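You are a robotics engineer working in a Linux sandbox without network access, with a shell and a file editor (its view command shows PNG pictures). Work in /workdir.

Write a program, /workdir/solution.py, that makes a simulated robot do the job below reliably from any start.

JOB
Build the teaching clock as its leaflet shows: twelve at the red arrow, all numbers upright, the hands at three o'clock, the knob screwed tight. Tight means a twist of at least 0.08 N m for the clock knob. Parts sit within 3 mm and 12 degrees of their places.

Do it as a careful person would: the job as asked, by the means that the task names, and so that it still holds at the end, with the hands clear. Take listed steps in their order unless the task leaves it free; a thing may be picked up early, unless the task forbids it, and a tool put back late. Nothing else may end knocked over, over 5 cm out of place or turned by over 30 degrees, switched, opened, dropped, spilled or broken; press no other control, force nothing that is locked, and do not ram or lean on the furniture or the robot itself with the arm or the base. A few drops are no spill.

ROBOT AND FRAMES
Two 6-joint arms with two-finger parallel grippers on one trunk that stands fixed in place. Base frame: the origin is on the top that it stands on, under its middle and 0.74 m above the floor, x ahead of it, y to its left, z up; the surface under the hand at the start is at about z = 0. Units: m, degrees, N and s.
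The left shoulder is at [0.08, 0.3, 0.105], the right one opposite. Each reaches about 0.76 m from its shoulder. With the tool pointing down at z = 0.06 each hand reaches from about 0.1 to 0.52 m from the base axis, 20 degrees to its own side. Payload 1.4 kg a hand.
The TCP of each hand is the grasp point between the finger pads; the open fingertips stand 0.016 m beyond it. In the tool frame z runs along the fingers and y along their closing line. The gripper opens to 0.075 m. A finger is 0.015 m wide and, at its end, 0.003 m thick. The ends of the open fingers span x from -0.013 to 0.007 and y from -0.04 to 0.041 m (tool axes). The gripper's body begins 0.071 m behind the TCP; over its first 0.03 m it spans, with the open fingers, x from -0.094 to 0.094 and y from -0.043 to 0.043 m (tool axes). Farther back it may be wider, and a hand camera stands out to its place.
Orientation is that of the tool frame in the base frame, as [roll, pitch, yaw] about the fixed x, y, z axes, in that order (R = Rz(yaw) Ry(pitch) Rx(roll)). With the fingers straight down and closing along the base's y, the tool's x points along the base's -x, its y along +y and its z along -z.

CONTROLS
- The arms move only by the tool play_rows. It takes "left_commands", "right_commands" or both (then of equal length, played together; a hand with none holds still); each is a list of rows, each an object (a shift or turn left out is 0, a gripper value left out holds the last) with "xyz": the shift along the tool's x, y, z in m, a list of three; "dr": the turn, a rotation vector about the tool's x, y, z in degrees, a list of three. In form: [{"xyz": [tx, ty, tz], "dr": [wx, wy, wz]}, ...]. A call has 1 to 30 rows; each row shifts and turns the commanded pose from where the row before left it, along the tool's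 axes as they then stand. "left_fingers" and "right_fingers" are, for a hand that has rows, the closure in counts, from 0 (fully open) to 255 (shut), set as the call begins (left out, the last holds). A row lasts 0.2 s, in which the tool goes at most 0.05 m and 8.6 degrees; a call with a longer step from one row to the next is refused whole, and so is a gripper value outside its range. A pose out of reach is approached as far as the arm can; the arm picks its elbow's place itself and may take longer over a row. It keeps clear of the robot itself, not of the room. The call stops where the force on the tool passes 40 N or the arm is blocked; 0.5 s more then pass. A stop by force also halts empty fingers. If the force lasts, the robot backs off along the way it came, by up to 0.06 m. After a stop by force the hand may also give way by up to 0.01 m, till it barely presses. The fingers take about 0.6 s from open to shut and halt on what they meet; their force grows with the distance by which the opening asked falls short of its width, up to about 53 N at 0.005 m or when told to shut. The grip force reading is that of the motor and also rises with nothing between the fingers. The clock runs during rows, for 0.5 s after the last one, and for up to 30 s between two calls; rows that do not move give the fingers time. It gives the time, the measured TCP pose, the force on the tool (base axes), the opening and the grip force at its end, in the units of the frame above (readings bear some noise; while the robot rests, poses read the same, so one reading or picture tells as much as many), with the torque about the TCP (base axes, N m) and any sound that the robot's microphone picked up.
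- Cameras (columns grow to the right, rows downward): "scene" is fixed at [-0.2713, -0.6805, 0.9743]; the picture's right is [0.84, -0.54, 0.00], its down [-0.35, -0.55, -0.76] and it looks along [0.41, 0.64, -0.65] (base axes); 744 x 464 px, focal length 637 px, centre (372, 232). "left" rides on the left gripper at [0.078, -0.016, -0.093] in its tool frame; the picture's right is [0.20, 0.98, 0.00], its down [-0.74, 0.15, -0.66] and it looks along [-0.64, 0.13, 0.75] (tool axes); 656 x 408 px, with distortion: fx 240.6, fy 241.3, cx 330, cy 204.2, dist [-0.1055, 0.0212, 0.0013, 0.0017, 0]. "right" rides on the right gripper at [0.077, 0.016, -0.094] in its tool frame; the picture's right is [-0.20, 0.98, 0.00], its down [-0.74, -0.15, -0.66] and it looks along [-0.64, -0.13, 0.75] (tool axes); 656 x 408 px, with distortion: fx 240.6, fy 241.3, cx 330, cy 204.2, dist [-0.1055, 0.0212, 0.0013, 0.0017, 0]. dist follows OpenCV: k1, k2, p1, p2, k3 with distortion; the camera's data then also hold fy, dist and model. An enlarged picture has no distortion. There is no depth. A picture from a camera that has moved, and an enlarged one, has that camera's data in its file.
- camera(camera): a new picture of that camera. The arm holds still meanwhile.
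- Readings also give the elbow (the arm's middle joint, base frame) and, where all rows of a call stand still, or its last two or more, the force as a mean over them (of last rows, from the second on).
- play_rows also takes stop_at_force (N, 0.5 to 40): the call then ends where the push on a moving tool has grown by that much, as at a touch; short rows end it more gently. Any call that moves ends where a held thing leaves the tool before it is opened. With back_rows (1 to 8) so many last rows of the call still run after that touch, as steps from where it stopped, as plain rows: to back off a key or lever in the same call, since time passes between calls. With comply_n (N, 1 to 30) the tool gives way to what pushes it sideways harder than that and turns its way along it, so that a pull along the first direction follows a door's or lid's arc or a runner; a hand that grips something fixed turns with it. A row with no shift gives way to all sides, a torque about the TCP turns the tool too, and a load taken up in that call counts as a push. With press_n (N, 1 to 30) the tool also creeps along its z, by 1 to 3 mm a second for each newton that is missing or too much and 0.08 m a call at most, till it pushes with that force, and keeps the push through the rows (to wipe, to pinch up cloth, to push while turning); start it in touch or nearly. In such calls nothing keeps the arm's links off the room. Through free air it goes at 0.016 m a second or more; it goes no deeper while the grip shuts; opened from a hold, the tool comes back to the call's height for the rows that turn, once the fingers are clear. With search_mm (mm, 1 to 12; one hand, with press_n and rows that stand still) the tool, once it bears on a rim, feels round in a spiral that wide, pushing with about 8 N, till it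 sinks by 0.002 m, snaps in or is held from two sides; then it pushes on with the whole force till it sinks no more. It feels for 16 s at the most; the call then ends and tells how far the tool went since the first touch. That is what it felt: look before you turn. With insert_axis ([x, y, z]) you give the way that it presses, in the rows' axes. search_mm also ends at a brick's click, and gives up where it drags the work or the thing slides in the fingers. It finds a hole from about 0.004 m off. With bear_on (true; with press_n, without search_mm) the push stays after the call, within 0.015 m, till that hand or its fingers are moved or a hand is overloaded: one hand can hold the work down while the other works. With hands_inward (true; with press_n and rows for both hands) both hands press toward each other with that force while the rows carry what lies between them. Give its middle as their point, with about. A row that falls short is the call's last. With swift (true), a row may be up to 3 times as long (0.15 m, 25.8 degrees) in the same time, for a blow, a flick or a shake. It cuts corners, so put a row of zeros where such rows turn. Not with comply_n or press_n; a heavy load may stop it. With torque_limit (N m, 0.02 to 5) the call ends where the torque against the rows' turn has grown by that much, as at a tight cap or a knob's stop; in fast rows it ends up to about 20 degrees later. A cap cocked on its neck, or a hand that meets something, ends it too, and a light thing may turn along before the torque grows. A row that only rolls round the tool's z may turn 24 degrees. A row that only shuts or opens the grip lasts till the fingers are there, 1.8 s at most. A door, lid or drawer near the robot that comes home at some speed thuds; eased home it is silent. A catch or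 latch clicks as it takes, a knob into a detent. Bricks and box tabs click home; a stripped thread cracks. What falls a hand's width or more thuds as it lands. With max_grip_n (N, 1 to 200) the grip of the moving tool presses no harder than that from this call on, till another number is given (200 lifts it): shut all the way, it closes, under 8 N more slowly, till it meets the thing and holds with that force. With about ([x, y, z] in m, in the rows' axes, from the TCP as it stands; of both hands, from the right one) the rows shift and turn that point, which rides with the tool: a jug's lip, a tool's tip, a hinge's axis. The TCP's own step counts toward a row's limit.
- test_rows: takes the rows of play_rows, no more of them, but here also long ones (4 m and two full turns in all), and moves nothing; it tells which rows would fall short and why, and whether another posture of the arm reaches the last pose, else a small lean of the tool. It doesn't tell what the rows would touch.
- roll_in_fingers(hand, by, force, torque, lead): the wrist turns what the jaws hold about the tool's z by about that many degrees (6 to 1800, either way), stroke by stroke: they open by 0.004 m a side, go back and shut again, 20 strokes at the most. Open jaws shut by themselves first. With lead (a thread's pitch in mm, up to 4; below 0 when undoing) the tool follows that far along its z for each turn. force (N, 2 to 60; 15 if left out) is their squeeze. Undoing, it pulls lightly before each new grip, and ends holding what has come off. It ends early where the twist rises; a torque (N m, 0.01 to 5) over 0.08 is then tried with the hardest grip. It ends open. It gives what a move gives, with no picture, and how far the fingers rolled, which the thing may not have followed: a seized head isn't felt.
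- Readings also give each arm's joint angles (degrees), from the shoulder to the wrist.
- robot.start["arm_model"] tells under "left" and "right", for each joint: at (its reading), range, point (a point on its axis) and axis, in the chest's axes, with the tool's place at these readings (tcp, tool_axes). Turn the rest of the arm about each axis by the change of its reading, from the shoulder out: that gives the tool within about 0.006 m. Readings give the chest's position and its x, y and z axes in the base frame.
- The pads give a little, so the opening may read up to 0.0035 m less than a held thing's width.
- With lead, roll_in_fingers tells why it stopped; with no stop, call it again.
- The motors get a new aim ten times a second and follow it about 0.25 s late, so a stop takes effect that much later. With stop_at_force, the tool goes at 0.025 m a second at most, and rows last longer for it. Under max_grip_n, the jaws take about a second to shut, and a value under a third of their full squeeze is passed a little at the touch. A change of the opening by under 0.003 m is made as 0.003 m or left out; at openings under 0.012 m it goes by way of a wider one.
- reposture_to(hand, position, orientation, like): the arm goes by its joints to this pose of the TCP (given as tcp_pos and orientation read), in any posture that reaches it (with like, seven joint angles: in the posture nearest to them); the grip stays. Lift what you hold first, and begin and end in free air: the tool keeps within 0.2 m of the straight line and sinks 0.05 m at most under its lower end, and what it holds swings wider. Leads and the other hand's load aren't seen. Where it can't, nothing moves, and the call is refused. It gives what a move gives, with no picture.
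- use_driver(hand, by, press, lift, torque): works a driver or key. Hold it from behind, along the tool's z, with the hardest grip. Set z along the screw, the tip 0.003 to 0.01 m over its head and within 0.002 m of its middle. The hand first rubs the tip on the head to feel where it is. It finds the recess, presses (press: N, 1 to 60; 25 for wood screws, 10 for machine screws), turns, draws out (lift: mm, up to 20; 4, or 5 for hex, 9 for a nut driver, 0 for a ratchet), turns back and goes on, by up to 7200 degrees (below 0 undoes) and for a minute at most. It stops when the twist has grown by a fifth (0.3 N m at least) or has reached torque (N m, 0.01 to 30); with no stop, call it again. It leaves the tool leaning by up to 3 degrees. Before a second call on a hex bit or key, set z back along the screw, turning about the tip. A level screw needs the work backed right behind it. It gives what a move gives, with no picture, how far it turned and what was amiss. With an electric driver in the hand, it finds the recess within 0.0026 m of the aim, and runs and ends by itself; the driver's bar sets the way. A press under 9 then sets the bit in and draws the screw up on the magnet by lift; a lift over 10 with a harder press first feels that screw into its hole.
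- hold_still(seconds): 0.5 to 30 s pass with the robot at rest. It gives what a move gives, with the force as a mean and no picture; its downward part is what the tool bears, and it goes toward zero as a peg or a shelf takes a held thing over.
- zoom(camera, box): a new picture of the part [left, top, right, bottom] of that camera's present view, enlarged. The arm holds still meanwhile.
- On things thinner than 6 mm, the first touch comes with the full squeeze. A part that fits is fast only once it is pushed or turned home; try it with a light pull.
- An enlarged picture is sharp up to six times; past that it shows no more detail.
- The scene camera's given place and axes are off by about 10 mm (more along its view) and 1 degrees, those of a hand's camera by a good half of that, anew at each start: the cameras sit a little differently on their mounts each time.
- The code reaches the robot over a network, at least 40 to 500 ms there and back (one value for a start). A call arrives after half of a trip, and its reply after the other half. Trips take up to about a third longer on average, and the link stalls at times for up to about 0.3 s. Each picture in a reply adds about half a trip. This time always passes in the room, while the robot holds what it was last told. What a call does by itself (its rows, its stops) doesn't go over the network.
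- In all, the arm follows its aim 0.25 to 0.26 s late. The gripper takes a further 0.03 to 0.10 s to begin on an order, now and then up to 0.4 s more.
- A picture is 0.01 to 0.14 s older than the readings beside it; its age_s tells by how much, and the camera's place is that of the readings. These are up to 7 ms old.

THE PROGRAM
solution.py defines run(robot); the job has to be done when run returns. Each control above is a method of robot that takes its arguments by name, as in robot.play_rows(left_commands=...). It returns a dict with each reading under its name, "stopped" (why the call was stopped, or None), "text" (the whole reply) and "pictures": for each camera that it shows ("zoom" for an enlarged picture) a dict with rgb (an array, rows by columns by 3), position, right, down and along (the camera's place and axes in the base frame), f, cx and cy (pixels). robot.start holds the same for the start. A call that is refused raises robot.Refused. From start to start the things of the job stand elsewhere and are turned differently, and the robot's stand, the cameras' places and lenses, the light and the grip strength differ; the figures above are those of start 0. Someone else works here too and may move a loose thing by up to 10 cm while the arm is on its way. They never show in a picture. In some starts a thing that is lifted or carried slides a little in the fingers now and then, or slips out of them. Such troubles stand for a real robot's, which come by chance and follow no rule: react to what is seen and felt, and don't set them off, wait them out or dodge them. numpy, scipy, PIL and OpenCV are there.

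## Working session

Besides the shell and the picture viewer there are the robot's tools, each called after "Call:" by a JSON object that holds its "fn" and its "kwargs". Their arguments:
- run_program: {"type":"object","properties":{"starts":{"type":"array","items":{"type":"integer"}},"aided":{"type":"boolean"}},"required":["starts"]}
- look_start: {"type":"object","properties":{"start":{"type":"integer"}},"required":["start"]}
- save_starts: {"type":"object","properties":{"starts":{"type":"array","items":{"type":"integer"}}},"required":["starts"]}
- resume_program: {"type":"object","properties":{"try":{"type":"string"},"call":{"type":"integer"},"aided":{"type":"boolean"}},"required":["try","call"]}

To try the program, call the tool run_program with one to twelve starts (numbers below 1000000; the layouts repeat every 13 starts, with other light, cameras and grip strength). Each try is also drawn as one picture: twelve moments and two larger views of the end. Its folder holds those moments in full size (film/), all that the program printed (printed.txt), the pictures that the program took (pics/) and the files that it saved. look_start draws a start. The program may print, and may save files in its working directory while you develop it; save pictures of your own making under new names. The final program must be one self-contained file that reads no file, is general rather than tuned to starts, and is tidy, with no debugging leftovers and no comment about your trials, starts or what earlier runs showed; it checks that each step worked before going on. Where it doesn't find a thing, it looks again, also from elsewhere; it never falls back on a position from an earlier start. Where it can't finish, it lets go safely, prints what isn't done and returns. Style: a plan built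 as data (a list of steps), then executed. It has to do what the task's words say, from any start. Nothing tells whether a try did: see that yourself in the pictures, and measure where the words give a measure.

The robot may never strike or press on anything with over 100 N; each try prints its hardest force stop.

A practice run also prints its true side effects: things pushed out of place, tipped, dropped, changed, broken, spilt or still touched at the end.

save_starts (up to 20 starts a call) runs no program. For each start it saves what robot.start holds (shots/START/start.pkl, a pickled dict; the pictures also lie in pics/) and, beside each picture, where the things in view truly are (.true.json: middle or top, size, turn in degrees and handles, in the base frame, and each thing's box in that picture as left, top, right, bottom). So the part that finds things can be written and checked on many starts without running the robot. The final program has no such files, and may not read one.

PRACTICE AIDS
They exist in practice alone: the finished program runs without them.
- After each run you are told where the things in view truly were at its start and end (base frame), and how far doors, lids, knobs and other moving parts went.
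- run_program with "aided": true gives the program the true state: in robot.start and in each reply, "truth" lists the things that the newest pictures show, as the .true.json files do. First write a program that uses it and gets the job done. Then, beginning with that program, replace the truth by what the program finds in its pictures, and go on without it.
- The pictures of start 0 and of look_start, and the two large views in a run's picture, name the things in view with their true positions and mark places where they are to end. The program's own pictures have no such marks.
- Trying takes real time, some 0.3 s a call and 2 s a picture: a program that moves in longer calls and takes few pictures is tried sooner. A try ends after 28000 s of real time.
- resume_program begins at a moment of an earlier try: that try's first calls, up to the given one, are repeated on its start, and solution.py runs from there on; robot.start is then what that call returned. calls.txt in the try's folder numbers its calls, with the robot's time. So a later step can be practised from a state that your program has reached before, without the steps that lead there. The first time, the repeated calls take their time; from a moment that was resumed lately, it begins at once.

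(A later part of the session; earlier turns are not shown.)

```bash
cd /workdir && cat src/85_skills.py
```

```text
# ---------------------------------------------------------------------------
# Handling the parts
# ---------------------------------------------------------------------------

HARDEST_GRIP = 200
RELAY_COST, RAKE_COST, AWKWARD = 2.2, 4.0, 8.0
PUSH_LENGTH, PUSH_GAP = 0.05, 0.014
RAKE_LEAN = 42 * RAD


class Stroke(NamedTuple):
    cost: float
    pose: np.ndarray  # of the tool, behind the part
    direction: np.ndarray
    aside: float  # how far along the part's length it is pushed


class Handler(Surveyor):
    def grip_costs(self, hand, shape, T, grips, play):
        """How awkward each grip is on the part at T, with the fingers that much wider than the part."""
        poses = T[..., None, :, :] @ np.array([grip.pose for grip in grips])
        widths = np.round([grip.width for grip in grips], 3)
        cost = np.zeros(poses.shape[:-2]) + [grip.cost for grip in grips]
        for width in set(widths):
            space = self.space(hand, width + play, [shape])
            cost[..., widths == width] += posture_cost(space, poses[..., widths == width, :, :], self.shunned)
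        return cost

    def seat_costs(self, hand, shape, grips):
        cost = self.grip_costs(hand, shape, self.board @ shape.seat, grips, RELEASE_PLAY)
        return np.resize(cost.reshape(-1, len(LEANS)).min(0), len(cost)) if shape is KNOB else cost

    def is_awkward(self, shape):
        """Finds the part, and tells whether it lies where it is hard to grip."""
        self.search([shape], 7)
        if shape not in self.loose:
            raise Trouble(f"the {shape.name} is not found")
        T = levelled(self.loose[shape])
        grips = grips_of(shape, T)
        return not grips or all(self.grip_costs(hand, shape, T, grips, GRIP_PLAY).min() + len(self.shunned) > AWKWARD
                                for hand in self.hands)

    def bring_near(self, shape, rakes=POINTERS):
        """Moves a part that is hard to grip to a better place, with the fingers or with one of the rakes."""
        for number in range(10):
            if shape in self.seated or not self.is_awkward(shape):
                return
            if number == 0:
                self.inspect(shape)
                continue
            slides = self.slides(shape)
            tools = [(rake, inv(grip_at(np.zeros(2), np.pi / 2, RAKE_LEAN, 0.001)))
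                     for rake in rakes if rake is not shape and rake in self.loose and not self.is_awkward(rake)]
            options = [(stroke.cost + RAKE_COST * bool(tool), hand, tool, stroke) for hand in self.hands
                       for tool in [None, *tools] for stroke in self.strokes(hand, shape, slides, tool)]
            if not options:
                return
            _, hand, tool, stroke = min(options, key=lambda option: option[0])
            if tool:
                self.rake(hand, shape, tool[0])
            else:
                self.push(hand, shape, stroke)

    def rake(self, hand, shape, rake):
        """Takes a clock hand by its hub, draws the part nearer with its blade, and puts it down again."""
        self.fetch(rake, lambda taker, _, grips: np.where(rake_grips(grips) & (taker is hand), 0, np.inf))
        for _ in range(6):
            strokes = self.is_awkward(shape) and list(self.strokes(hand, shape, self.slides(shape), hand.load))
            if not strokes:
                break
            self.push(hand, shape, min(strokes, key=lambda stroke: stroke.cost))
        self.put_down(hand)

    def fetch(self, shape, use_costs=None):
        """Takes the part in a grip that suits its use, which is to be seated unless told; gives the hand."""
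        relayed = False
        for _ in range(10):
            self.bring_near(shape, [] if use_costs else POINTERS)
            if shape not in self.loose:
                continue
            T = levelled(self.loose[shape])
            grips = grips_of(shape, T)
            choices = [(hand, grip) for hand in self.hands for grip in grips]
            take = use = np.full(max(len(choices), 1), np.inf)
            if grips:
                take = np.concatenate([self.grip_costs(hand, shape, T, grips, GRIP_PLAY) for hand in self.hands])
            if grips and is_upright(T):
                use = np.concatenate([(use_costs or self.seat_costs)(hand, shape, grips) for hand in self.hands])
            if np.isinf(take.min()):
                raise Trouble(f"the {shape.name} is out of reach")
            if (take + use).min() < take.min() + use.min() + (20 if relayed else RELAY_COST + 4 * bool(use_costs)):
                hand, grip = choices[(take + use).argmin()]
                if self.pick(hand, shape, grip):
                    return hand
            else:
                tilts = np.array([best_leans(inv(grip.pose))[1][0] for _, grip in choices])
                hand, grip = choices[(take + 12 * tilts).argmin()]
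                if self.pick(hand, shape, grip):
                    self.put_down(hand, use_costs)
                    relayed = True
        raise Trouble(f"the {shape.name} can't be taken")

    def inspect(self, shape):
        """Looks at a part and at what is round it from near by."""
        points = cube(apply(self.loose[shape], shape.middle), shape.radius + 0.04)
        hand = self.watch(points, 0.2)
        self.look(hand)
        self.see_part(self.snap(hand, points), shape)

    def sight_part(self, hand, shape, margin):
        """Looks at a loose part from over it; tells whether it lies about as was thought."""
        before = self.loose[shape]
        view = self.snap(hand, cube(apply(before, shape.middle), shape.radius + margin))
        if not self.see_part(view, shape):
            return False
        if margin > 0.02:
            self.identify(view, [colour for colour in BLOCK_COLOURS[:6] if colour != shape.colour], enlarge=False)
        if shape is KNOB:
            self.loose[shape] = flat(*self.loose[shape][:2, 3], yaw_of(before), self.loose[shape][2, 3])
        change = step_of(inv(before) @ self.loose[shape])
        return norm(change[:2]) < 0.025 and norm(change[3:]) < 20 * RAD

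    def pick(self, hand, shape, grip):
        """Takes the part up; tells whether it was there to be taken in that way."""
        def goal():
            return levelled(self.loose[shape]) @ grip.pose

        top = apply(self.loose[shape], shape.corners)[:, 2].max()
        hover = shifted(goal(), dz=max(HOVER, top + 0.02 - goal()[2, 3] + FINGER_END))
        self.go(hand, hand.solve(hover), min(grip.width + 0.03, FULL_OPENING), hand.solve(goal()))
        hand.wait(4)
        if not self.sight_part(hand, shape, 0.035):
            return False
        if not np.isfinite(self.grip_costs(hand, shape, levelled(self.loose[shape]), [grip], GRIP_PLAY)[0]):
            return False
        self.shunned.append((hand.name, hand.solve(goal())))
        hand.reach(shifted(goal(), dz=top + 0.008 - goal()[2, 3] + FINGER_END), 0.003, opening=grip.width + GRIP_PLAY)
        if not self.sight_part(hand, shape, 0.01):
            hand.rise(0.015)
            return False
        hand.reach(goal(), 0.002, pace=0.2)
        hand.wait(4, opening=0.0, max_grip_n=HARDEST_GRIP)
        if abs(hand.opening - grip.width + 0.001) > 0.004:
            raise Trouble(f"the fingers missed the {shape.name}")
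        self.shunned.pop()
        lifted = shifted(goal(), dz=HOVER)
        held = inv(hand.pose) @ self.loose.pop(shape)
        hand.load = shape, shifted(held, dy=-apply(held, shape.middle * (shape in BLOCKS))[1])
        self.see_load(self.snap(hand, cube(apply(hand.pose @ held, shape.middle), shape.radius + 0.008)), hand, fresh=True)
        hand.reach(lifted, 0.005)
        return True

    def elbow_room(self, shape, points):
        """How far the part would be from everything else, with its middle at these points of the table."""
        spheres = lift(lift(points, 0.0), shape.radius)
        sides = [solid[1:][np.arange(FACES + 1) % FACES] for solid in self.solids([shape])]
        return np.min([solid_gaps(spheres, sides), self.room.gaps(spheres), gaps(spheres, FEET_BALLS)], 0)

    def free_spots(self, shape):
        """Places on the table, well within its edges, where there is room for the part and the fingers."""
        points = MAP[::3, ::3][(self.room.inland & (norm(MAP - self.board[:2, 3]) < 0.38))[::3, ::3]]
        return points[self.elbow_room(shape, points) > 0.025]

    def retake_costs(self, shape, poses, use_costs):
        """How awkward it would be to take the part from these poses in one of the best grips for its use."""
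        grips = grips_of(shape)
        cost = np.full(len(poses), 30.0)
        for hand in self.hands:
            use = use_costs(hand, shape, grips)
            for k in np.argsort(use)[:3]:
                space = self.space(hand, grips[k].width + GRIP_PLAY)
                cost = np.minimum(cost, use[k] + posture_cost(space, poses @ grips[k].pose))
        return cost

    def put_down(self, hand, use_costs=None):
        """Sets the held part on the table, as upright as can be, where it is easy to take again."""
        shape, held = hand.load
        self.see_load(self.snap(hand, cube(apply(hand.pose @ held, shape.middle), shape.radius + 0.02)), hand)
        held = hand.load[1]
        spots = self.free_spots(shape)
        places = np.array([flat(*spot, yaw) for spot in spots for yaw in np.arange(12) * 30 * RAD]).reshape(-1, 4, 4)
        for lean in best_leans(held)[0]:
            rest = tool_pose(np.zeros(3), 0.0, lean) @ held
            rest = shifted(rest, *-apply(rest, shape.middle)[:2], -apply(rest, shape.corners)[:, 2].min())
            space = self.space(hand, hand.opening + GRIP_PLAY)
            cost = posture_cost(space, places @ rest @ inv(held), self.shunned) + 2 * norm(places[:, :2, 3] - hand.pose[:2, 3])
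            best = np.argsort(cost)[:min(np.isfinite(cost).sum(), 400)]
            if len(best):
                break
        else:
            raise Trouble(f"there is no place to put the {shape.name} down")
        cost = cost[best]
        if is_upright(rest):
            cost += self.retake_costs(shape, places[best] @ levelled(rest), use_costs or self.seat_costs)
        place = places[best[cost.argmin()]] @ rest
        goal = shifted(place @ inv(held), dz=0.001)
        self.go(hand, hand.solve(shifted(goal, dz=HOVER)), onward=hand.solve(goal))
        hand.glide([goal], 0.15, stop_at_force=TOUCH)
        self.let_go(hand)
        if is_upright(place):
            self.note(shape, flat(*place[:2, 3], yaw_of(place)))
        else:
            self.lose(shape, place[:3, 3])

    def let_go(self, hand):
        hand.wait(3, opening=hand.opening + RELEASE_PLAY)
        hand.load = None
        hand.rise(HOVER)

    def slides(self, shape):
        """Directions in which the part can slide over free table to where it can be gripped, with their costs."""
        T = levelled(self.loose[shape])
        directions, lengths = lift(heading(np.arange(24) * 15 * RAD), 0.0), np.arange(31) * 0.01
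        shifts = lengths[:, None, None] * directions
        places = (apply(T, shape.middle) + shifts)[..., :2]
        room = self.elbow_room(shape, places)
        good = (np.minimum.accumulate(room) > np.minimum(room[0], 0.005) - 0.003) & self.room.inland[cell_of(places)]
        good &= ((np.arange(len(lengths)) % 4 == 0) & (lengths > 0))[:, None]
        grips = grips_of(shape, T)
        if not grips:  # a clock hand on its edge falls flat when it is pushed across
            return [(direction, 0.0) for direction in directions[good[4] & (abs(directions @ T[:3, 2]) > 0.8)]]
        grips = grips[::5 if len(grips) > 100 else 1]
        cost = np.full(good.shape, np.inf)
        if good.any():
            take = [self.grip_costs(hand, shape, frame(p=shifts[good]) @ T, grips, GRIP_PLAY) for hand in self.hands]
            cost[good] = np.min(take, (0, 2)) + 25 * norm(shifts[good])
        return [(direction, least) for direction, least in zip(directions, cost.min(0)) if np.isfinite(least)]

    def behind(self, shape, direction, aside):
        """Where the pusher's end goes down to push the part in that direction, so far along its length."""
        T = self.loose[shape]
        pieces = [apply(T, piece) for piece in shape.pieces]
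        line = apply(T, shape.middle + (0, aside, 0)) - np.arange(0.08, 0, -0.001)[:, None] * direction
        line[:, 2] = max(np.vstack(pieces)[:, 2].max() - 0.014, T[2, 3] * is_upright(T) + 0.003)
        return line[np.argmax(solid_gaps(lift(line, PUSH_GAP), [standing_solid(piece) for piece in pieces]) < 0)]

    def strokes(self, hand, shape, slides, load):
        """The best ways for the hand, shut or with that rake, to push the part along each of the slides."""
        held, opening = ([load[0]], np.ptp(load[0].corners[:, 0])) if load else ([], 0.0)
        spaces = [self.space(hand, opening, held + pushed, load) for pushed in ([], [shape])]
        toward = -SIDES[hand.name] * hand.turret_toward(self.loose[shape][:3, 3])
        attitudes = pushing_poses(self.random, toward, load, 6000)
        for direction, slide_cost in sorted(slides, key=lambda slide: slide[1]):
            for aside in (0.0, 0.5 * shape.radius)[:1 + (shape in POINTERS)]:
                poses = frame(p=self.behind(shape, direction, aside)) @ attitudes
                q = hand.solve(poses)
                poses = poses[usable(q) & (q[:, 2] > MIN_BEND + 6 * RAD)][:150]
                cost = posture_cost(spaces[0], poses, self.shunned) + 3 * (1 + poses[:, 2, 2]) + 150 * aside
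                poses, cost = poses[np.isfinite(cost)], cost[np.isfinite(cost)]
                cost += posture_cost(spaces[1], frame(p=PUSH_LENGTH * direction) @ poses, self.shunned)
                if np.isfinite(cost).any():
                    yield Stroke(slide_cost + cost.min(), poses[cost.argmin()], direction, aside)

    def push(self, hand, shape, stroke):
        """Pushes the part a little way over the table, and looks where it has got to."""
        before, planned = self.loose[shape], self.behind(shape, stroke.direction, stroke.aside)
        hand.wait(3, opening=0.0)
        self.go(hand, hand.solve(shifted(stroke.pose, dz=HOVER)), onward=hand.solve(stroke.pose))
        self.shunned.append((hand.name, hand.solve(stroke.pose)))
        self.sight_part(hand, shape, 0.035)
        self.loose.setdefault(shape, before)
        start = shifted(stroke.pose, *self.behind(shape, stroke.direction, stroke.aside) - planned)
        if norm((start - stroke.pose)[:3, 3]) > 0.025:
            return
        hand.glide([shifted(start, dz=0.02), start], 0.1)
        hand.glide([shifted(start, *PUSH_LENGTH * stroke.direction)], 0.1)
        hand.glide([shifted(start, *(PUSH_LENGTH - 0.008) * stroke.direction + (0, 0, up)) for up in (0.004, HOVER)], 0.2)
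        self.loose[shape] = shifted(self.loose[shape], *(PUSH_LENGTH - PUSH_GAP + 0.004) * stroke.direction)
        self.shunned.clear()
        self.sight_part(hand, shape, 0.05)

    def recover(self):
        """Leaves both hands empty and up off the table."""
        for hand in self.hands:
            if hand.load:
                hand.wait(2)
                if hand.opening < 0.006:
                    self.lose(hand.load[0], hand.pose[:3, 3])
                    hand.load = None
            if hand.pose[2, 3] < FINGER_END + POST_TOP:
                if hand.load:
                    hand.rise(HOVER)
                else:
                    self.let_go(hand)
            if hand.load:
                self.put_down(hand)


# ---------------------------------------------------------------------------
# Building the clock
# ---------------------------------------------------------------------------

THREAD_PITCH, THREAD_LENGTH = 0.001, 0.003
KNOB_OPENING, LONGEST_STROKE = 0.036, 160 * RAD


class Builder(Handler):
    def sight_seat(self, hand, sunk=0.0):
        """Looks at the held part and the board; gives the part's pose in the board's frame."""
        for _ in range(2):
            shape, held = hand.load
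            view = self.snap(hand, cube((hand.pose @ held)[:3, 3], 0.065))
            if not self.see_load(view, hand, sunk) and (hand.opening < 0.006 or not sunk):
                raise Trouble(f"the {shape.name} is not seen in the fingers")
            fit = self.see_board(view) or self.see_board(self.look(hand))
            if fit:
                return inv(fit.pose) @ hand.grip @ hand.load[1]
        return None

    def carried_to(self, hand, now, aim):
        """The tool's pose that takes the held part from now to aim, both in the board's frame."""
        return self.board @ aim @ inv(now) @ inv(self.board) @ hand.pose

    def turned_seat(self, hand):
        """The held part's seat in the board's frame, the knob's turned to suit the arm."""
        shape, held = hand.load
        seats = np.array([shape.seat])
        if shape is KNOB:
            seats = np.array([shape.seat @ flat(0, 0, yaw, THREAD_LENGTH) for yaw in np.arange(24) * 15 * RAD])
        poses = self.board @ seats @ inv(held)
        cost = posture_cost(self.space(hand, hand.opening + 0.002), flat(0, 0, 0, 0.002) @ poses)
        if np.isinf(cost.min()):
            raise Trouble(f"the {shape.name} can't be seated as it is held")
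        return seats[(cost + abs(np.nan_to_num(hand.solve(poses)[:, 5]))).argmin()]

    def align(self, hand, mouth):
        """Brings the held part to just over the mouth of its seat, by eye; gives the seat and the tool's pose."""
        now = None
        for _ in range(8):
            seat = self.turned_seat(hand)
            aim = shifted(seat, dz=mouth + 0.005 - seat[2, 3])
            miss = step_of(inv(aim) @ (inv(self.board) @ hand.pose @ hand.load[1] if now is None else now))
            if norm(miss[:2]) > 0.012 or norm(miss[3:]) > 35 * RAD:
                over = self.board @ shifted(seat, dz=max(mouth + 0.015, POST_TOP + 0.009) - seat[2, 3])
                self.go(hand, hand.solve(over @ inv(hand.load[1])), onward=hand.solve(self.board @ aim @ inv(hand.load[1])))
            elif now is not None:
                if norm(miss[:2]) < 0.0025 and abs(miss[2]) < 0.003 and norm(miss[3:]) < 2 * RAD:
                    return seat, self.carried_to(hand, now, aim)
                hand.reach(self.carried_to(hand, now, aim), 0.003, pace=0.2)
            now = self.sight_seat(hand)
            if now is None:
                self.find_board()
        raise Trouble(f"the {hand.load[0].name} does not come over its place")

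    def insert(self, hand):
        """Lowers the held part into its seat; where it meets a rim, tries again a little to the side."""
        shape = hand.load[0]
        mouth, play = (BOARD_TOP, 0.003) if shape in BLOCKS else (POST_TOP, 0.006)
        for _ in range(3):
            seat, goal = self.align(hand, mouth)
            depth = mouth - seat[2, 3]
            hand.glide([shifted(goal, dz=-0.002), shifted(goal, dz=-depth - 0.0065)], 0.06, stop_at_force=TOUCH)
            for taps_left in range(4, -1, -1):
                self.calibration.loosen_board(0.002, RAD)
                now = self.sight_seat(hand, depth + 0.001 if shape in BLOCKS else 1e-4)
                if now is None:
                    raise Trouble("the board is not seen")
                miss = step_of(inv(seat) @ now)
                if norm(miss[:2]) < play and miss[2] < 0.003 and (shape not in BLOCKS or norm(miss[3:]) < 4 * RAD):
                    return
                if not taps_left or norm(miss[:2]) > 0.006 or norm(miss[3:]) > 4 * RAD:
                    break
                aside = -(self.board @ seat)[:2, :2] @ miss[:2]
                hand.tap(lift(unit(aside) * np.clip(norm(aside), 0.0012, 0.003), -miss[2] - 0.002))
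            hand.reach(goal, 0.003, pace=0.15)
        raise Trouble(f"the {shape.name} does not go into its place")

    def seat(self, shape):
        if shape in self.seated:
            return
        hand = self.fetch(shape)
        self.insert(hand)
        self.let_go(hand)
        self.seated.append(shape)
        self.check([shape], hand)

    def check(self, shapes=None, hand=None):
        """Makes sure that the parts sit in their places; those that don't count as loose again."""
        found = self.sight_seated(list(self.seated) if shapes is None else shapes, hand)
        astray = [shape for shape, offset in found.items() if not is_home(shape, offset)]
        for shape in astray:
            self.lose(shape, (self.board @ shape.seat)[:3, 3])
        if astray:
            raise Trouble("out of place: " + ", ".join(shape.name for shape in astray))
        return found

    def orbit(self, hand, start, angle, pace, drop=0.0, **options):
        """Turns the tool, from start in the board's frame, about the post; tells why it stopped, if it did."""
        shares = np.linspace(0, 1, int(abs(angle) / (3 * RAD)) + 2)
        q = hand.solve(np.array([self.board @ flat(0, 0, share * angle, -share * drop) @ start for share in shares]))
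        if not (joint_margin(q) > 0).all():
            raise Trouble(f"the {hand.name} arm has no room to turn")
        return hand.play(rows_through(np.concatenate([[hand.aim], forward(hand.name, q)]), pace), **options)

    def plan_strokes(self):
        """The hand, its grip on the knob, and the first and last yaw of the longest clockwise stroke."""
        yaws = -np.arange(144) * 5 * RAD
        options = []
        for hand in self.hands:
            space = self.space(hand, KNOB_OPENING, [KNOB])
            for lean in LEANS:
                poses = np.array([self.board @ KNOB.seat @ flat(0, 0, yaw) @ knob_grip(lean) for yaw in yaws[:72]])
                q, cost = hand.solve(poses), np.tile(posture_cost(space, poses, self.shunned), 2)
                smooth = np.tile(abs(q - np.roll(q, 1, 0)).max(1) < 0.4, 2) & (cost < 3.5)
                for first in np.flatnonzero(cost[:72] < 3.5):
                    count = np.argmin(np.append(smooth[first + 1:][:round(LONGEST_STROKE / (5 * RAD))], False))
                    merit = count - 4 * cost[first:first + count + 1].mean() - abs(lean) / (2 * RAD) - hand.parked
                    options += [(merit, hand, knob_grip(lean), yaws[first], yaws[first + count])] * int(count >= 6)
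        if not options:
            raise Trouble("no hand can turn the knob")
        return max(options, key=lambda option: option[0])[1:]

    def tighten(self):
        """Screws the knob down, stroke by stroke, until it resists three times running and is at its seat."""
        def pose(yaw):
            return KNOB.seat @ flat(0, 0, yaw, THREAD_LENGTH / 2) @ grip

        self.seat(KNOB)
        hand, grip, first, last = self.plan_strokes()
        start = self.board @ pose(first)
        self.go(hand, hand.solve(shifted(start, dz=0.025)), KNOB_OPENING + 0.01, hand.solve(start))
        yaw, total, stalls, firm = first, 0.0, 0, False
        while total < 4 * np.pi * THREAD_LENGTH / THREAD_PITCH and stalls < 3:
            self.calibration.loosen_board(0.001, RAD)
            self.sight_board(hand, cube(apply(self.board, (0, 0, 0.04)), 0.06))
            hand.reach(self.board @ pose(yaw), 0.002, pace=0.2, opening=KNOB_OPENING)
            hand.wait(6, opening=0.0, max_grip_n=20 if firm else 15)
            if hand.opening < KNOB.radius:
                raise Trouble("the knob is not between the fingers")
            stroke = max(last - yaw, -45 * RAD) if firm else last - yaw
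            firm = bool(self.orbit(hand, pose(yaw), stroke, 0.25 if firm else 0.7, -stroke / (2 * np.pi) * THREAD_PITCH,
                                   torque_limit=0.15 if firm else 0.1))
            turned = -stroke - wrap(yaw_of(inv(self.board) @ hand.pose @ inv(grip)) - yaw - stroke)
            yaw, total = yaw - turned, total + abs(turned)
            stalls = stalls + 1 if firm and turned < 15 * RAD else 0
            hand.wait(3, opening=KNOB_OPENING)
            if stalls < 3 and yaw - last < min(40 * RAD, first - last - 5 * RAD):
                self.orbit(hand, pose(yaw), first - yaw, 1.0)
                yaw = first
        hand.rise(HOVER)
        if self.check([KNOB], hand)[KNOB][2, 3] > THREAD_LENGTH / 2:
            raise Trouble("the knob does not come down")

    def turn_pointer(self, shape, angle):
        """Takes the blade loosely between the fingers and turns it about the post by that angle."""
        point = np.array([0, 0.7 * shape.length])
        lowest = 0.003 if shape is HOUR_HAND else 0.001
        grips = [Grip(grip_at(point, yaw, lean, lowest), 0.015, (lean / (22 * RAD)) ** 2)
                 for yaw in (np.pi / 2, -np.pi / 2) for lean in LEANS]
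        now = shape.seat @ flat(0, 0, -angle)
        cost = [sum(self.grip_costs(hand, shape, self.board @ T, grips, play) for T in (now, shape.seat) for play in (0, 0.014))
                for hand in self.hands]
        side, k = np.unravel_index(np.argmin(cost), np.shape(cost))
        if np.isinf(cost[side][k]):
            raise Trouble(f"no hand can turn the {shape.name}")
        hand, start = self.hands[side], now @ grips[k].pose
        self.go(hand, hand.solve(shifted(self.board @ start, dz=HOVER)), 0.029, hand.solve(self.board @ start))
        self.sight_board(hand, cube(apply(self.board, (0, 0, 0.04)), 0.07))
        hand.reach(self.board @ start, 0.002, pace=0.2)
        hand.wait(3, opening=0.015)
        self.orbit(hand, start, angle, 0.1)
        hand.wait(3, opening=0.029)
        hand.rise(HOVER)
        self.calibration.loosen_board(0.002, 3 * RAD)

    def set_pointers(self):
        """Turns the hands to three o'clock where the knob has dragged them along."""
        for _ in range(4):
            found = self.sight_seated(POINTERS)
            if not all(is_home(shape, found[shape]) for shape in POINTERS):
                raise Trouble("the clock's hands are not seen on the post")
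            shape = max(POINTERS, key=lambda pointer: abs(yaw_of(found[pointer])))
            if abs(yaw_of(found[shape])) < 6 * RAD:
                return
            self.turn_pointer(shape, -yaw_of(found[shape]))
            self.tighten()
        raise Trouble("the clock's hands do not stay at three o'clock")

    def withdraw(self):
        for hand in self.hands:
            self.park(hand)
```

```bash
cd /workdir && cat src/60_hand.py src/65_planner.py src/70_grips.py
```

```text
# ---------------------------------------------------------------------------
# One arm with its gripper and camera
# ---------------------------------------------------------------------------

ROW_SHIFT, ROW_TURN, MAX_ROWS = 0.04, 7.5 * RAD, 30
JOINT_MARGIN = 3 * RAD
MIN_BEND = 22 * RAD
LENS_PLACE = np.array([0.0775, -0.016, -0.0934])  # of the left camera, in the tool's frame
TOUCH = 18  # the force at which a careful move ends
TRAIL_GAIN = 0.2  # the share of the arm's trailing that the next move makes up for


class Trouble(Exception):
    """A step did not go as planned."""


def usable(q):
    return (joint_margin(q) > JOINT_MARGIN) & (q[..., 2] > MIN_BEND)


def between(a, b, count):
    return a + (b - a) * np.linspace(0, 1, count + 1)[:, None]


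def joint_path(corners, pitch=RAD):
    legs = [between(a, b, int(abs(b - a).max() / pitch) + 1)[1:] for a, b in zip(corners, corners[1:])]
    return np.vstack([corners[0]] + legs)


def straight(start, end, count=24):
    """Poses along the straight line between two poses."""
    share = np.linspace(0, 1, count + 1)[:, None]
    turned = Rotation.from_rotvec(share * rotvec(end[:3, :3] @ start[:3, :3].T)).as_matrix()
    return frame(turned @ start[:3, :3], between(start[:3, 3], end[:3, 3], count))


def rows_between(poses):
    return [{"xyz": step[:3].tolist(), "dr": (step[3:] / RAD).tolist()}
            for step in step_of(inv(poses[:-1]) @ poses[1:])]


def rows_through(poses, pace):
    """Rows that lead along the poses, each at most pace times the longest allowed."""
    steps = step_of(inv(poses[:-1]) @ poses[1:])
    effort = np.maximum(norm(steps[:, :3]) / ROW_SHIFT, norm(steps[:, 3:]) / ROW_TURN) / pace
    spent = np.concatenate([[0], np.cumsum(effort + 1e-9)])
    marks = np.interp(np.linspace(0, spent[-1], int(spent[-1]) + 2), spent, np.arange(len(poses)))
    index = np.minimum(marks.astype(int), len(steps) - 1)
    return rows_between(poses[index] @ nudge(steps[index] * (marks - index)[:, None]))


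class Camera:
    """Takes enlarged pictures of given places and keeps their colours true."""

    def __init__(self, robot, name, calibration):
        self.robot, self.name, self.calibration = robot, name, calibration
        self.lens = robot.start["pictures"][name]
        self.balance = np.ones(3)
        self.calibrated = False

    def raw_pixels(self, local):
        x = local[..., :2] / np.maximum(local[..., 2:], 0.01)
        k1, k2 = self.lens.get("dist", (0, 0))[:2]
        r2 = np.minimum((x ** 2).sum(-1, keepdims=True), 4)
        return self.lens["f"] * x * (1 + k1 * r2 + k2 * r2 ** 2) + (self.lens["cx"], self.lens["cy"])

    def in_sight(self, local, border=0.0):
        size = np.array(self.lens["rgb"].shape[1::-1])
        return (abs(self.raw_pixels(local) / size - 0.5) < 0.5 - border).all(-1) & (local[..., 2] > 0.03)

    def snap(self, points=None):
        size = np.array(self.lens["rgb"].shape[1::-1])
        middle, share = size / 2, 1.0
        if points is not None:
            uv = np.clip(self.raw_pixels(apply(inv(self.eye), points)), 0, size)
            middle, share = (uv.min(0) + uv.max(0)) / 2, np.clip((np.ptp(uv, axis=0) / size).max(), 1 / 6, 1)
        half = share * size / 2
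        middle = np.clip(middle, half, size - half)
        reply = self.robot.zoom(camera=self.name, box=[int(round(v)) for v in (*(middle - half), *(middle + half))])
        view = View(reply["pictures"]["zoom"], self.balance)
        view.camera = self
        self.place(view)
        return view


class SceneCamera(Camera):
    def __init__(self, robot, calibration):
        super().__init__(robot, "scene", calibration)
        self.given = View(self.lens).given
        self.grip = np.eye(4)

    @property
    def doubt(self):
        """By what angle its rays may be off."""
        return 0.005 if self.calibrated else 0.018

    @property
    def eye(self):
        return self.given @ nudge(self.calibration.errors("scene"))

    def anchor_pose(self, view, state=None):
        return self.given @ nudge(self.calibration.errors("scene", state))

    def place(self, view):
        view.pose = self.eye


class Hand(Camera):
    def __init__(self, robot, side, calibration):
        super().__init__(robot, side, calibration)
        self.read(robot.start)
        self.aim = self.reading
        given = View(self.lens).given
        self.mount = frame((inv(self.reading) @ given)[:3, :3], LENS_PLACE * (1, SIDES[side], 1))
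        self.lens_offset = (self.reading @ self.mount - given)[:3, 3]
        self.grip = inv(self.mount)
        self.fingers_known = False
        self.parked = False
        self.load = None

    def read(self, reply):
        self.reply = reply
        angles = Rotation.from_euler("xyz", reply[f"{self.name}_orientation"], degrees=True)
        self.reading = frame(angles.as_matrix(), reply[f"{self.name}_tcp_pos"])
        self.q = inverse(self.name, self.reading)
        if np.isnan(self.q).any():
            self.q = np.delete(reply[f"{self.name}_joint angles"], 2) * RAD
        self.opening = reply[f"{self.name}_grip_width"]
        self.force = np.array(reply[f"{self.name}_ft_force"])

    def real(self, q):
        return true_tool(self.name, q, self.calibration.errors(self.name))

    def solve(self, T):
        return readings_for(self.name, T, self.calibration.errors(self.name))

    def turret_toward(self, point):
        x, y, _ = point - mount_of(self.name)
        return -SIDES[self.name] * np.arctan2(y, x)

    @property
    def pose(self):
        return self.real(self.q)

    @property
    def doubt(self):
        return 0.015 if self.calibrated else 0.08

    @property
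    def eye(self):
        return self.pose @ inv(self.grip)

    def anchor_pose(self, view, state=None):
        return true_tool(self.name, view.q, self.calibration.errors(self.name, state))

    def place(self, view):
        if not hasattr(view, "q"):
            q = inverse(self.name, shifted(view.given, *self.lens_offset) @ inv(self.mount))
            view.q = self.q = self.q if np.isnan(q).any() else q
            view.opening = self.opening
        view.pose = self.real(view.q) @ inv(self.grip)

    def snap(self, points=None):
        """Takes the picture again as long as the arm has not come to rest."""
        for _ in range(4):
            before = self.pose
            view = super().snap(points)
            if norm((self.pose - before)[:3, 3]) < 0.002:
                break
        return view

    def body(self, q, opening=None):
        """Balls of the arm's links, and of the gripper, at readings q."""
        errors = self.calibration.errors(self.name)
        frames = [foot_error(self.name, errors) @ T for T in links(self.name, bent(q, errors))]
        arm = np.concatenate([placed(T, local) for T, local in zip(frames, LINK_BALLS)], -2)
        tool = frames[-1] @ nudge(errors[15:])
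        return arm, placed(tool, hand_balls(self.opening if opening is None else opening)), tool

    def play(self, rows, opening=None, **options):
        """Plays the rows and tells why they were cut short, if they were."""
        self.parked = False
        if opening is not None:
            options[f"{self.name}_fingers"] = int(round(255 * (1 - np.clip(opening / FULL_OPENING, 0, 1))))
        for first in range(0, len(rows), MAX_ROWS):
            part = rows[first:first + MAX_ROWS]
            self.read(self.robot.play_rows(**{f"{self.name}_commands": part}, **options))
            if self.reply["stopped"] or "out of reach" in self.reply["text"]:
                self.aim = self.reading
                return self.reply["stopped"] or "out of reach"
            for row in part:
                self.aim = self.aim @ nudge(np.concatenate([row["xyz"], np.multiply(row["dr"], RAD)]))
        self.aim = self.aim @ nudge(TRAIL_GAIN * step_of(inv(self.aim) @ self.reading))
        return None

    def wait(self, count, **options):
        return self.play([{"xyz": [0, 0, 0], "dr": [0, 0, 0]}] * count, **options)

    def tap(self, shift):
        """Eases off what the tool bears on, aims aside by the shift, and lowers the tool by it."""
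        level = shifted(self.aim, *shift[:2], self.reading[2, 3] - self.aim[2, 3])
        eased, lowered = shifted(level, dz=0.005), shifted(level, dz=shift[2])
        if not self.play(rows_through(straight(self.aim, eased), 0.15)):
            if not self.play(rows_through(straight(eased, lowered), 0.06), stop_at_force=TOUCH):
                self.aim = lowered

    def poses_along(self, corners):
        poses = forward(self.name, joint_path(corners))
        poses[0] = self.aim
        return poses

    def accepts(self, corners):
        """Whether the robot itself finds nothing against the joint lines through the corners."""
        poses = self.poses_along(corners)
        rows = rows_between(poses[np.linspace(0, len(poses) - 1, MAX_ROWS + 1).astype(int)])
        return "fall short" not in self.robot.test_rows(**{f"{self.name}_commands": rows})["text"]

    def follow(self, corners, pace=1.0, **options):
        """Goes by joint lines through the corners."""
        return self.play(rows_through(self.poses_along(corners), pace), **options)

    def glide(self, poses, pace, **options):
        """Moves in straight lines through these true poses."""
        marks = [self.aim]
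        for T in poses:
            q = self.solve(T)
            marks.append(forward(self.name, q) if joint_margin(q) > 0 else self.reading @ inv(self.pose) @ T)
        rows = [row for a, b in zip(marks, marks[1:]) for row in rows_through(straight(a, b), pace)]
        return self.play(rows, **options)

    def rise(self, height, **options):
        return self.glide([shifted(self.pose, dz=height)], 0.4, **options)

    def reach(self, T, tolerance, pace=0.4, **options):
        """Moves straight to T until the readings show the tool there."""
        for _ in range(3):
            stopped = self.glide([T], pace, **options)
            if stopped:
                raise Trouble(f"the {self.name} arm was stopped: {stopped}")
            miss = step_of(inv(self.pose) @ T)
            if norm(miss[:3]) < tolerance and norm(miss[3:]) < 15 * tolerance:
                return
        if norm(miss[:3]) > tolerance + 0.004:
            raise Trouble(f"the {self.name} hand does not get to its goal")


# ---------------------------------------------------------------------------
# Paths that touch nothing
# ---------------------------------------------------------------------------

SAFE = np.array([0.03, 0.02, 0.02, 0.08])  # to the room, to the robot itself, to low things, to the table
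WIDENING = np.array([0.05, 0.05, 0.25, 0.4])  # how these gaps grow along the way out of a tight place
JOINT_COST = np.array([1.5, 1.3, 1.0, 0.6, 0.6, 0.5])


def load_balls(shape):
    """Balls that fill a part, in its own frame."""
    radius = min(shape.height / 2, 0.006)
    rim = shape.rim[::5] - (radius - shape.rounding) * shape.normals[::5]
    return lift(np.vstack([lift(rim, z) for z in {radius, shape.height - radius}]), radius + 0.001)


class Space:
    """The free space of one arm, as things stand."""

    def __init__(self, hand, other, room, solids, opening, load):
        self.hand, self.room, self.solids, self.opening, self.load = hand, room, solids, opening, load
        self.other = np.vstack(other.body(other.q, FULL_OPENING)[:2]) + (0, 0, 0, 0.025)
        self.fixed = np.vstack([MAST_BALLS[:12], FEET_BALLS, self.other[0] - (0, 0, 0, 0.025)]) + (0, 0, 0, 0.004)

    def gaps(self, q, ignore_other=False):
        """Least distances to the room, to the robot itself, to low things and to the table."""
        valid, q = np.isfinite(q).all(-1), np.nan_to_num(q)
        arm, grip, tool = self.hand.body(q, self.opening)
        every = np.concatenate([arm[..., 2:, :], grip, placed(tool, self.load)], -2)
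        as_read = placed(forward(self.hand.name, q) @ inv(tool), grip)
        robot = self.fixed if ignore_other else np.vstack([self.fixed, self.other])
        to_robot = np.min([gaps(every, robot).min(-1), gaps(as_read, GUARD_BALLS).min(-1),
                           gaps(grip, arm[..., :9, :]).min(-1) + 0.005], 0)
        height, bulk = every[..., 2] - every[..., 3], arm.shape[-2] - 2 + HAND_BULK
        to_things = np.full(height.shape, 0.05)
        to_things[height < 0.11] = solid_gaps(every[height < 0.11], self.solids)
        to_things[..., :bulk] = np.minimum(to_things[..., :bulk], height[..., :bulk]) - 0.004
        to_room = np.minimum(self.room.gaps(every[..., :8, :], leaning=True).min(-1), self.room.gaps(every[..., 8:, :]).min(-1))
        found = np.stack([to_room, to_robot, to_things.min(-1), height.min(-1)], -1)
        return np.where(valid[..., None], found, -1.0)

    def is_free(self, q, share=1.0):
        return usable(q) & (self.gaps(q) > share * SAFE).all(-1)

    def waypoints(self, q):
        """Postures above this one and drawn in toward the arm's foot."""
        hand = self.hand
        T = hand.real(q)
        inward = unit(lift((mount_of(hand.name) - T[:3, 3])[:2], 0))
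        moves = [(0, 0.03), (0, 0.06), (0.03, 0.04), (0.08, 0.06), (0.15, 0.08), (0.08, 0.0), (-0.06, 0.05)]
        near = hand.solve(np.array([shifted(T, *(back * inward + (0, 0, up))) for back, up in moves]))
        raised = q + RAD * np.array([(0, -10, 0, 0, 0, 0), (0, -15, 0, 15, 0, 0), (0, -30, 15, 5, 0, 0)])
        drawn = np.array([(q[0], shoulder * RAD, elbow * RAD, 80 * RAD, np.pi / 2, q[5])
                          for shoulder, elbow in ((-15, 105), (5, 75))])
        return np.vstack([near, raised, drawn])

    def path(self, start, goal, random):
        """Corners of a free joint path, or None. Near its ends it may be as tight as they are."""
        ends = np.array([start, goal])
        end_gaps = self.gaps(ends) - 0.002
        end_points = forward(self.hand.name, ends)[:, :3, 3]

        def clear(q, share):
            away = norm(forward(self.hand.name, q)[:, None, :3, 3] - end_points)
            allowed = end_gaps + np.maximum(away - 0.01, 0)[..., None] * WIDENING
            return (self.gaps(q) >= np.minimum(allowed.min(1), share * SAFE)).all(-1)

        extra = np.vstack([self.waypoints(start), self.waypoints(goal)])
        for share, count in ((1.0, 0), (1.0, 60), (0.5, 200)):
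            nodes = np.vstack([extra, travel_postures(random, count, ends)])
            nodes = nodes[usable(nodes)]
            nodes = np.vstack([ends, nodes[clear(nodes, share)]])
            cost = (abs(nodes[:, None] - nodes) * JOINT_COST).max(-1) + 0.15
            checked = set()
            for _ in range(150):
                before = dijkstra(cost, indices=1, return_predecessors=True)[1]
                if before[0] < 0:
                    break
                route = [0]
                while route[-1] != 1:
                    route.append(before[route[-1]])
                for a, b in zip(route, route[1:]):
                    if (a, b) not in checked and not clear(joint_path(nodes[[a, b]], 2 * RAD), share).all():
                        cost[a, b] = cost[b, a] = np.inf
                        break
                    checked.add((a, b))
                else:
                    return nodes[route]
        return None


def travel_postures(random, count, ends):
    """Random postures with the hand high and pointing more or less down."""
    low, high = ends.min(0), ends.max(0)
    q = random.uniform((low[0] - 0.5, -0.6, 0.8, 0.6, 1.2, low[5] - 0.5),
                       (high[0] + 0.5, 0.9, 2.3, 1.5, 1.95, high[5] + 0.5), (count, 6))
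    return q[abs(q[:, 1:4].sum(1) - 2.8) < 0.7]


# ---------------------------------------------------------------------------
# Ways to hold a part
# ---------------------------------------------------------------------------

PAD = np.array([-0.003, 0.0, 0.011])
TIP_CORNERS = np.array([(0.0032, 0, FINGER_END), (-0.0083, 0, FINGER_END), (-0.0285, 0, -0.01)])
LEANS = RAD * np.array([0, 10, -10, 20, -20, 28, -30, 35, 42, -42, 47, 51])
FLATTEST_PUSH = 78 * RAD
HOVER = 0.035
GRIP_PLAY, RELEASE_PLAY = 0.016, 0.007


class Grip:
    """A pose of the tool in a part's frame, the width that it closes on, and how much it is disliked."""

    def __init__(self, pose, width, cost):
        self.pose, self.width, self.cost = pose, width, cost


def is_upright(T):
    return tilt_of(T) < 20 * RAD


def levelled(T):
    return flat(T[0, 3], T[1, 3], yaw_of(T), T[2, 3]) if is_upright(T) else T


def closing_lines(shape):
    """Directions across the part along which the fingers can close, each with its cost."""
    outline = shape.outlines[0]
    if shape in POINTERS:
        return [(angle * RAD, abs(angle) / 20) for angle in (-8, 0, 8)]
    if shape.is_round:
        return [(angle * RAD, 0.0) for angle in range(0, 180, 15)]
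    if len(outline) > 8:
        return [(np.pi / 2, 0.0), (0.0, 0.8)]
    return [(np.arctan2(y, x), 0.0) for x, y in edge_normals(outline)[:len(outline) // 2]]


def grip_at(point, yaw, lean, lowest, pad=PAD):
    """The tool's pose with its pads over point and the fingers' ends at the height lowest."""
    T = tool_pose((0, 0, 0), yaw, lean)
    return shifted(T, *(point - apply(T, pad)[:2]), lowest - apply(T, TIP_CORNERS)[:, 2].min())


def knob_grip(lean):
    return grip_at(np.zeros(2), 0.0, lean, 0.0045, PAD * (0, 1, 1))


def grips_of(shape, T=np.eye(4)):
    """Ways to take a part that rests at T."""
    heights = apply(T, shape.corners)[:, 2]
    if not is_upright(T):
        point, lowest = apply(T, shape.middle)[:2], heights.min() + max(np.ptp(heights) / 2 - 0.006, 0.001)
    else:
        point, lowest = T[:2, 3], T[2, 3] + (0.012 if shape in BLOCKS else 0.001)
    found = []
    for angle, cost in closing_lines(shape):
        x, y, z = T[:3, :2] @ heading(angle)
        width = np.ptp(shape.outlines[0] @ heading(angle))
        for side in (np.pi / 2, -np.pi / 2) if abs(z) < 0.25 else ():
            for lean in LEANS:
                if shape is KNOB and is_upright(T):
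                    pose = flat(0, 0, angle + side) @ knob_grip(lean)
                else:
                    pose = inv(T) @ grip_at(point, np.arctan2(y, x) + side, lean, lowest)
                found.append(Grip(pose, width, cost + (lean / (22 * RAD)) ** 2 + 4 * abs(z)))
    return found


def best_leans(held):
    """The leans of the tool in the order in which they leave the held part upright, with its tilts."""
    tilts = np.arccos(np.clip((tool_pose(np.zeros(3), 0.0, LEANS) @ held)[:, 2, 2], -1, 1))
    order = np.argsort(tilts)
    return LEANS[order], tilts[order]


def shun_cost(hand, q, shunned):
    """A penalty for postures near those in which something went wrong."""
    return sum(4 * np.exp(-(norm(q - failed) / 0.2) ** 2) for side, failed in shunned if side == hand.name)


def rake_grips(grips):
    """Which of these grips on a clock hand leave its blade standing out beyond the fingers."""
    blades = np.array([grip.pose[1, :3] for grip in grips])
    return (blades[:, 2] > 0.6) & (blades[:, 0] < 0) & (abs(blades[:, 1]) < 0.05)


def pushing_poses(random, toward, load, count):
    """Poses of the tool, most of them leaning toward that way, with the fingers' or the rake's end on the origin."""
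    lean = FLATTEST_PUSH * random.uniform(0, 1, count) ** 0.7
    poses = tool_pose(np.zeros(3), toward + 0.5 * random.normal(size=count) ** 3, lean)
    poses = poses @ frame(turn(2, random.uniform(-np.pi, np.pi, count)))
    corners = np.vstack(finger_pieces(0.0)[:2])
    end, rest = corners[corners[:, 2] > 0], corners[corners[:, 2] < 0]
    if load:
        rake, held = load
        end, rest = (apply(held, rake.corners[part]) for part in (rake.corners[:, 1] > 0.02, rake.corners[:, 1] < 0.02))
    end, rest = (points @ np.swapaxes(poses[:, :3, :3], 1, 2) for points in (end, rest))
    poses[:, :3, 3] = -lift(end[..., :2].mean(1), end[..., 2].min(1))
    return poses[rest[..., 2].min(1) > end[..., 2].min(1) + (0.001 if load else 0.005)]


def posture_cost(space, poses, shunned=()):
    """How awkward it is to work at each of these tool poses from above; infinite where it can't be done."""
    q, above = space.hand.solve(poses), space.hand.solve(flat(0, 0, 0, HOVER) @ poses)
    cost = np.full(q.shape[:-1], np.inf)
    good = usable(q) & usable(above) & (abs(q - above).max(-1) < 0.7)
    if good.any():
        q, above = q[good], above[good]
        gap = np.minimum(space.gaps(q, ignore_other=True), space.gaps(above, ignore_other=True))
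        least, ample = np.array([0.006, 0.001, 0.0005, -0.004]), np.array([0.04, 0.025, 0.005, -0.002])
        tight = np.clip((ample - gap) / (ample - least), 0, None)
        cramped = np.clip(1 - np.minimum(joint_margin(q), joint_margin(above)) / (12 * RAD), 0, 1)
        stretched = np.clip((55 * RAD - above[:, 2]) / (25 * RAD), 0, 1.5)
        tried = shun_cost(space.hand, q, shunned)
        cost[good] = np.where((tight < 1).all(-1), tight ** 2 @ (4, 3, 2, 1) + cramped + stretched + tried, np.inf)
    return cost
```

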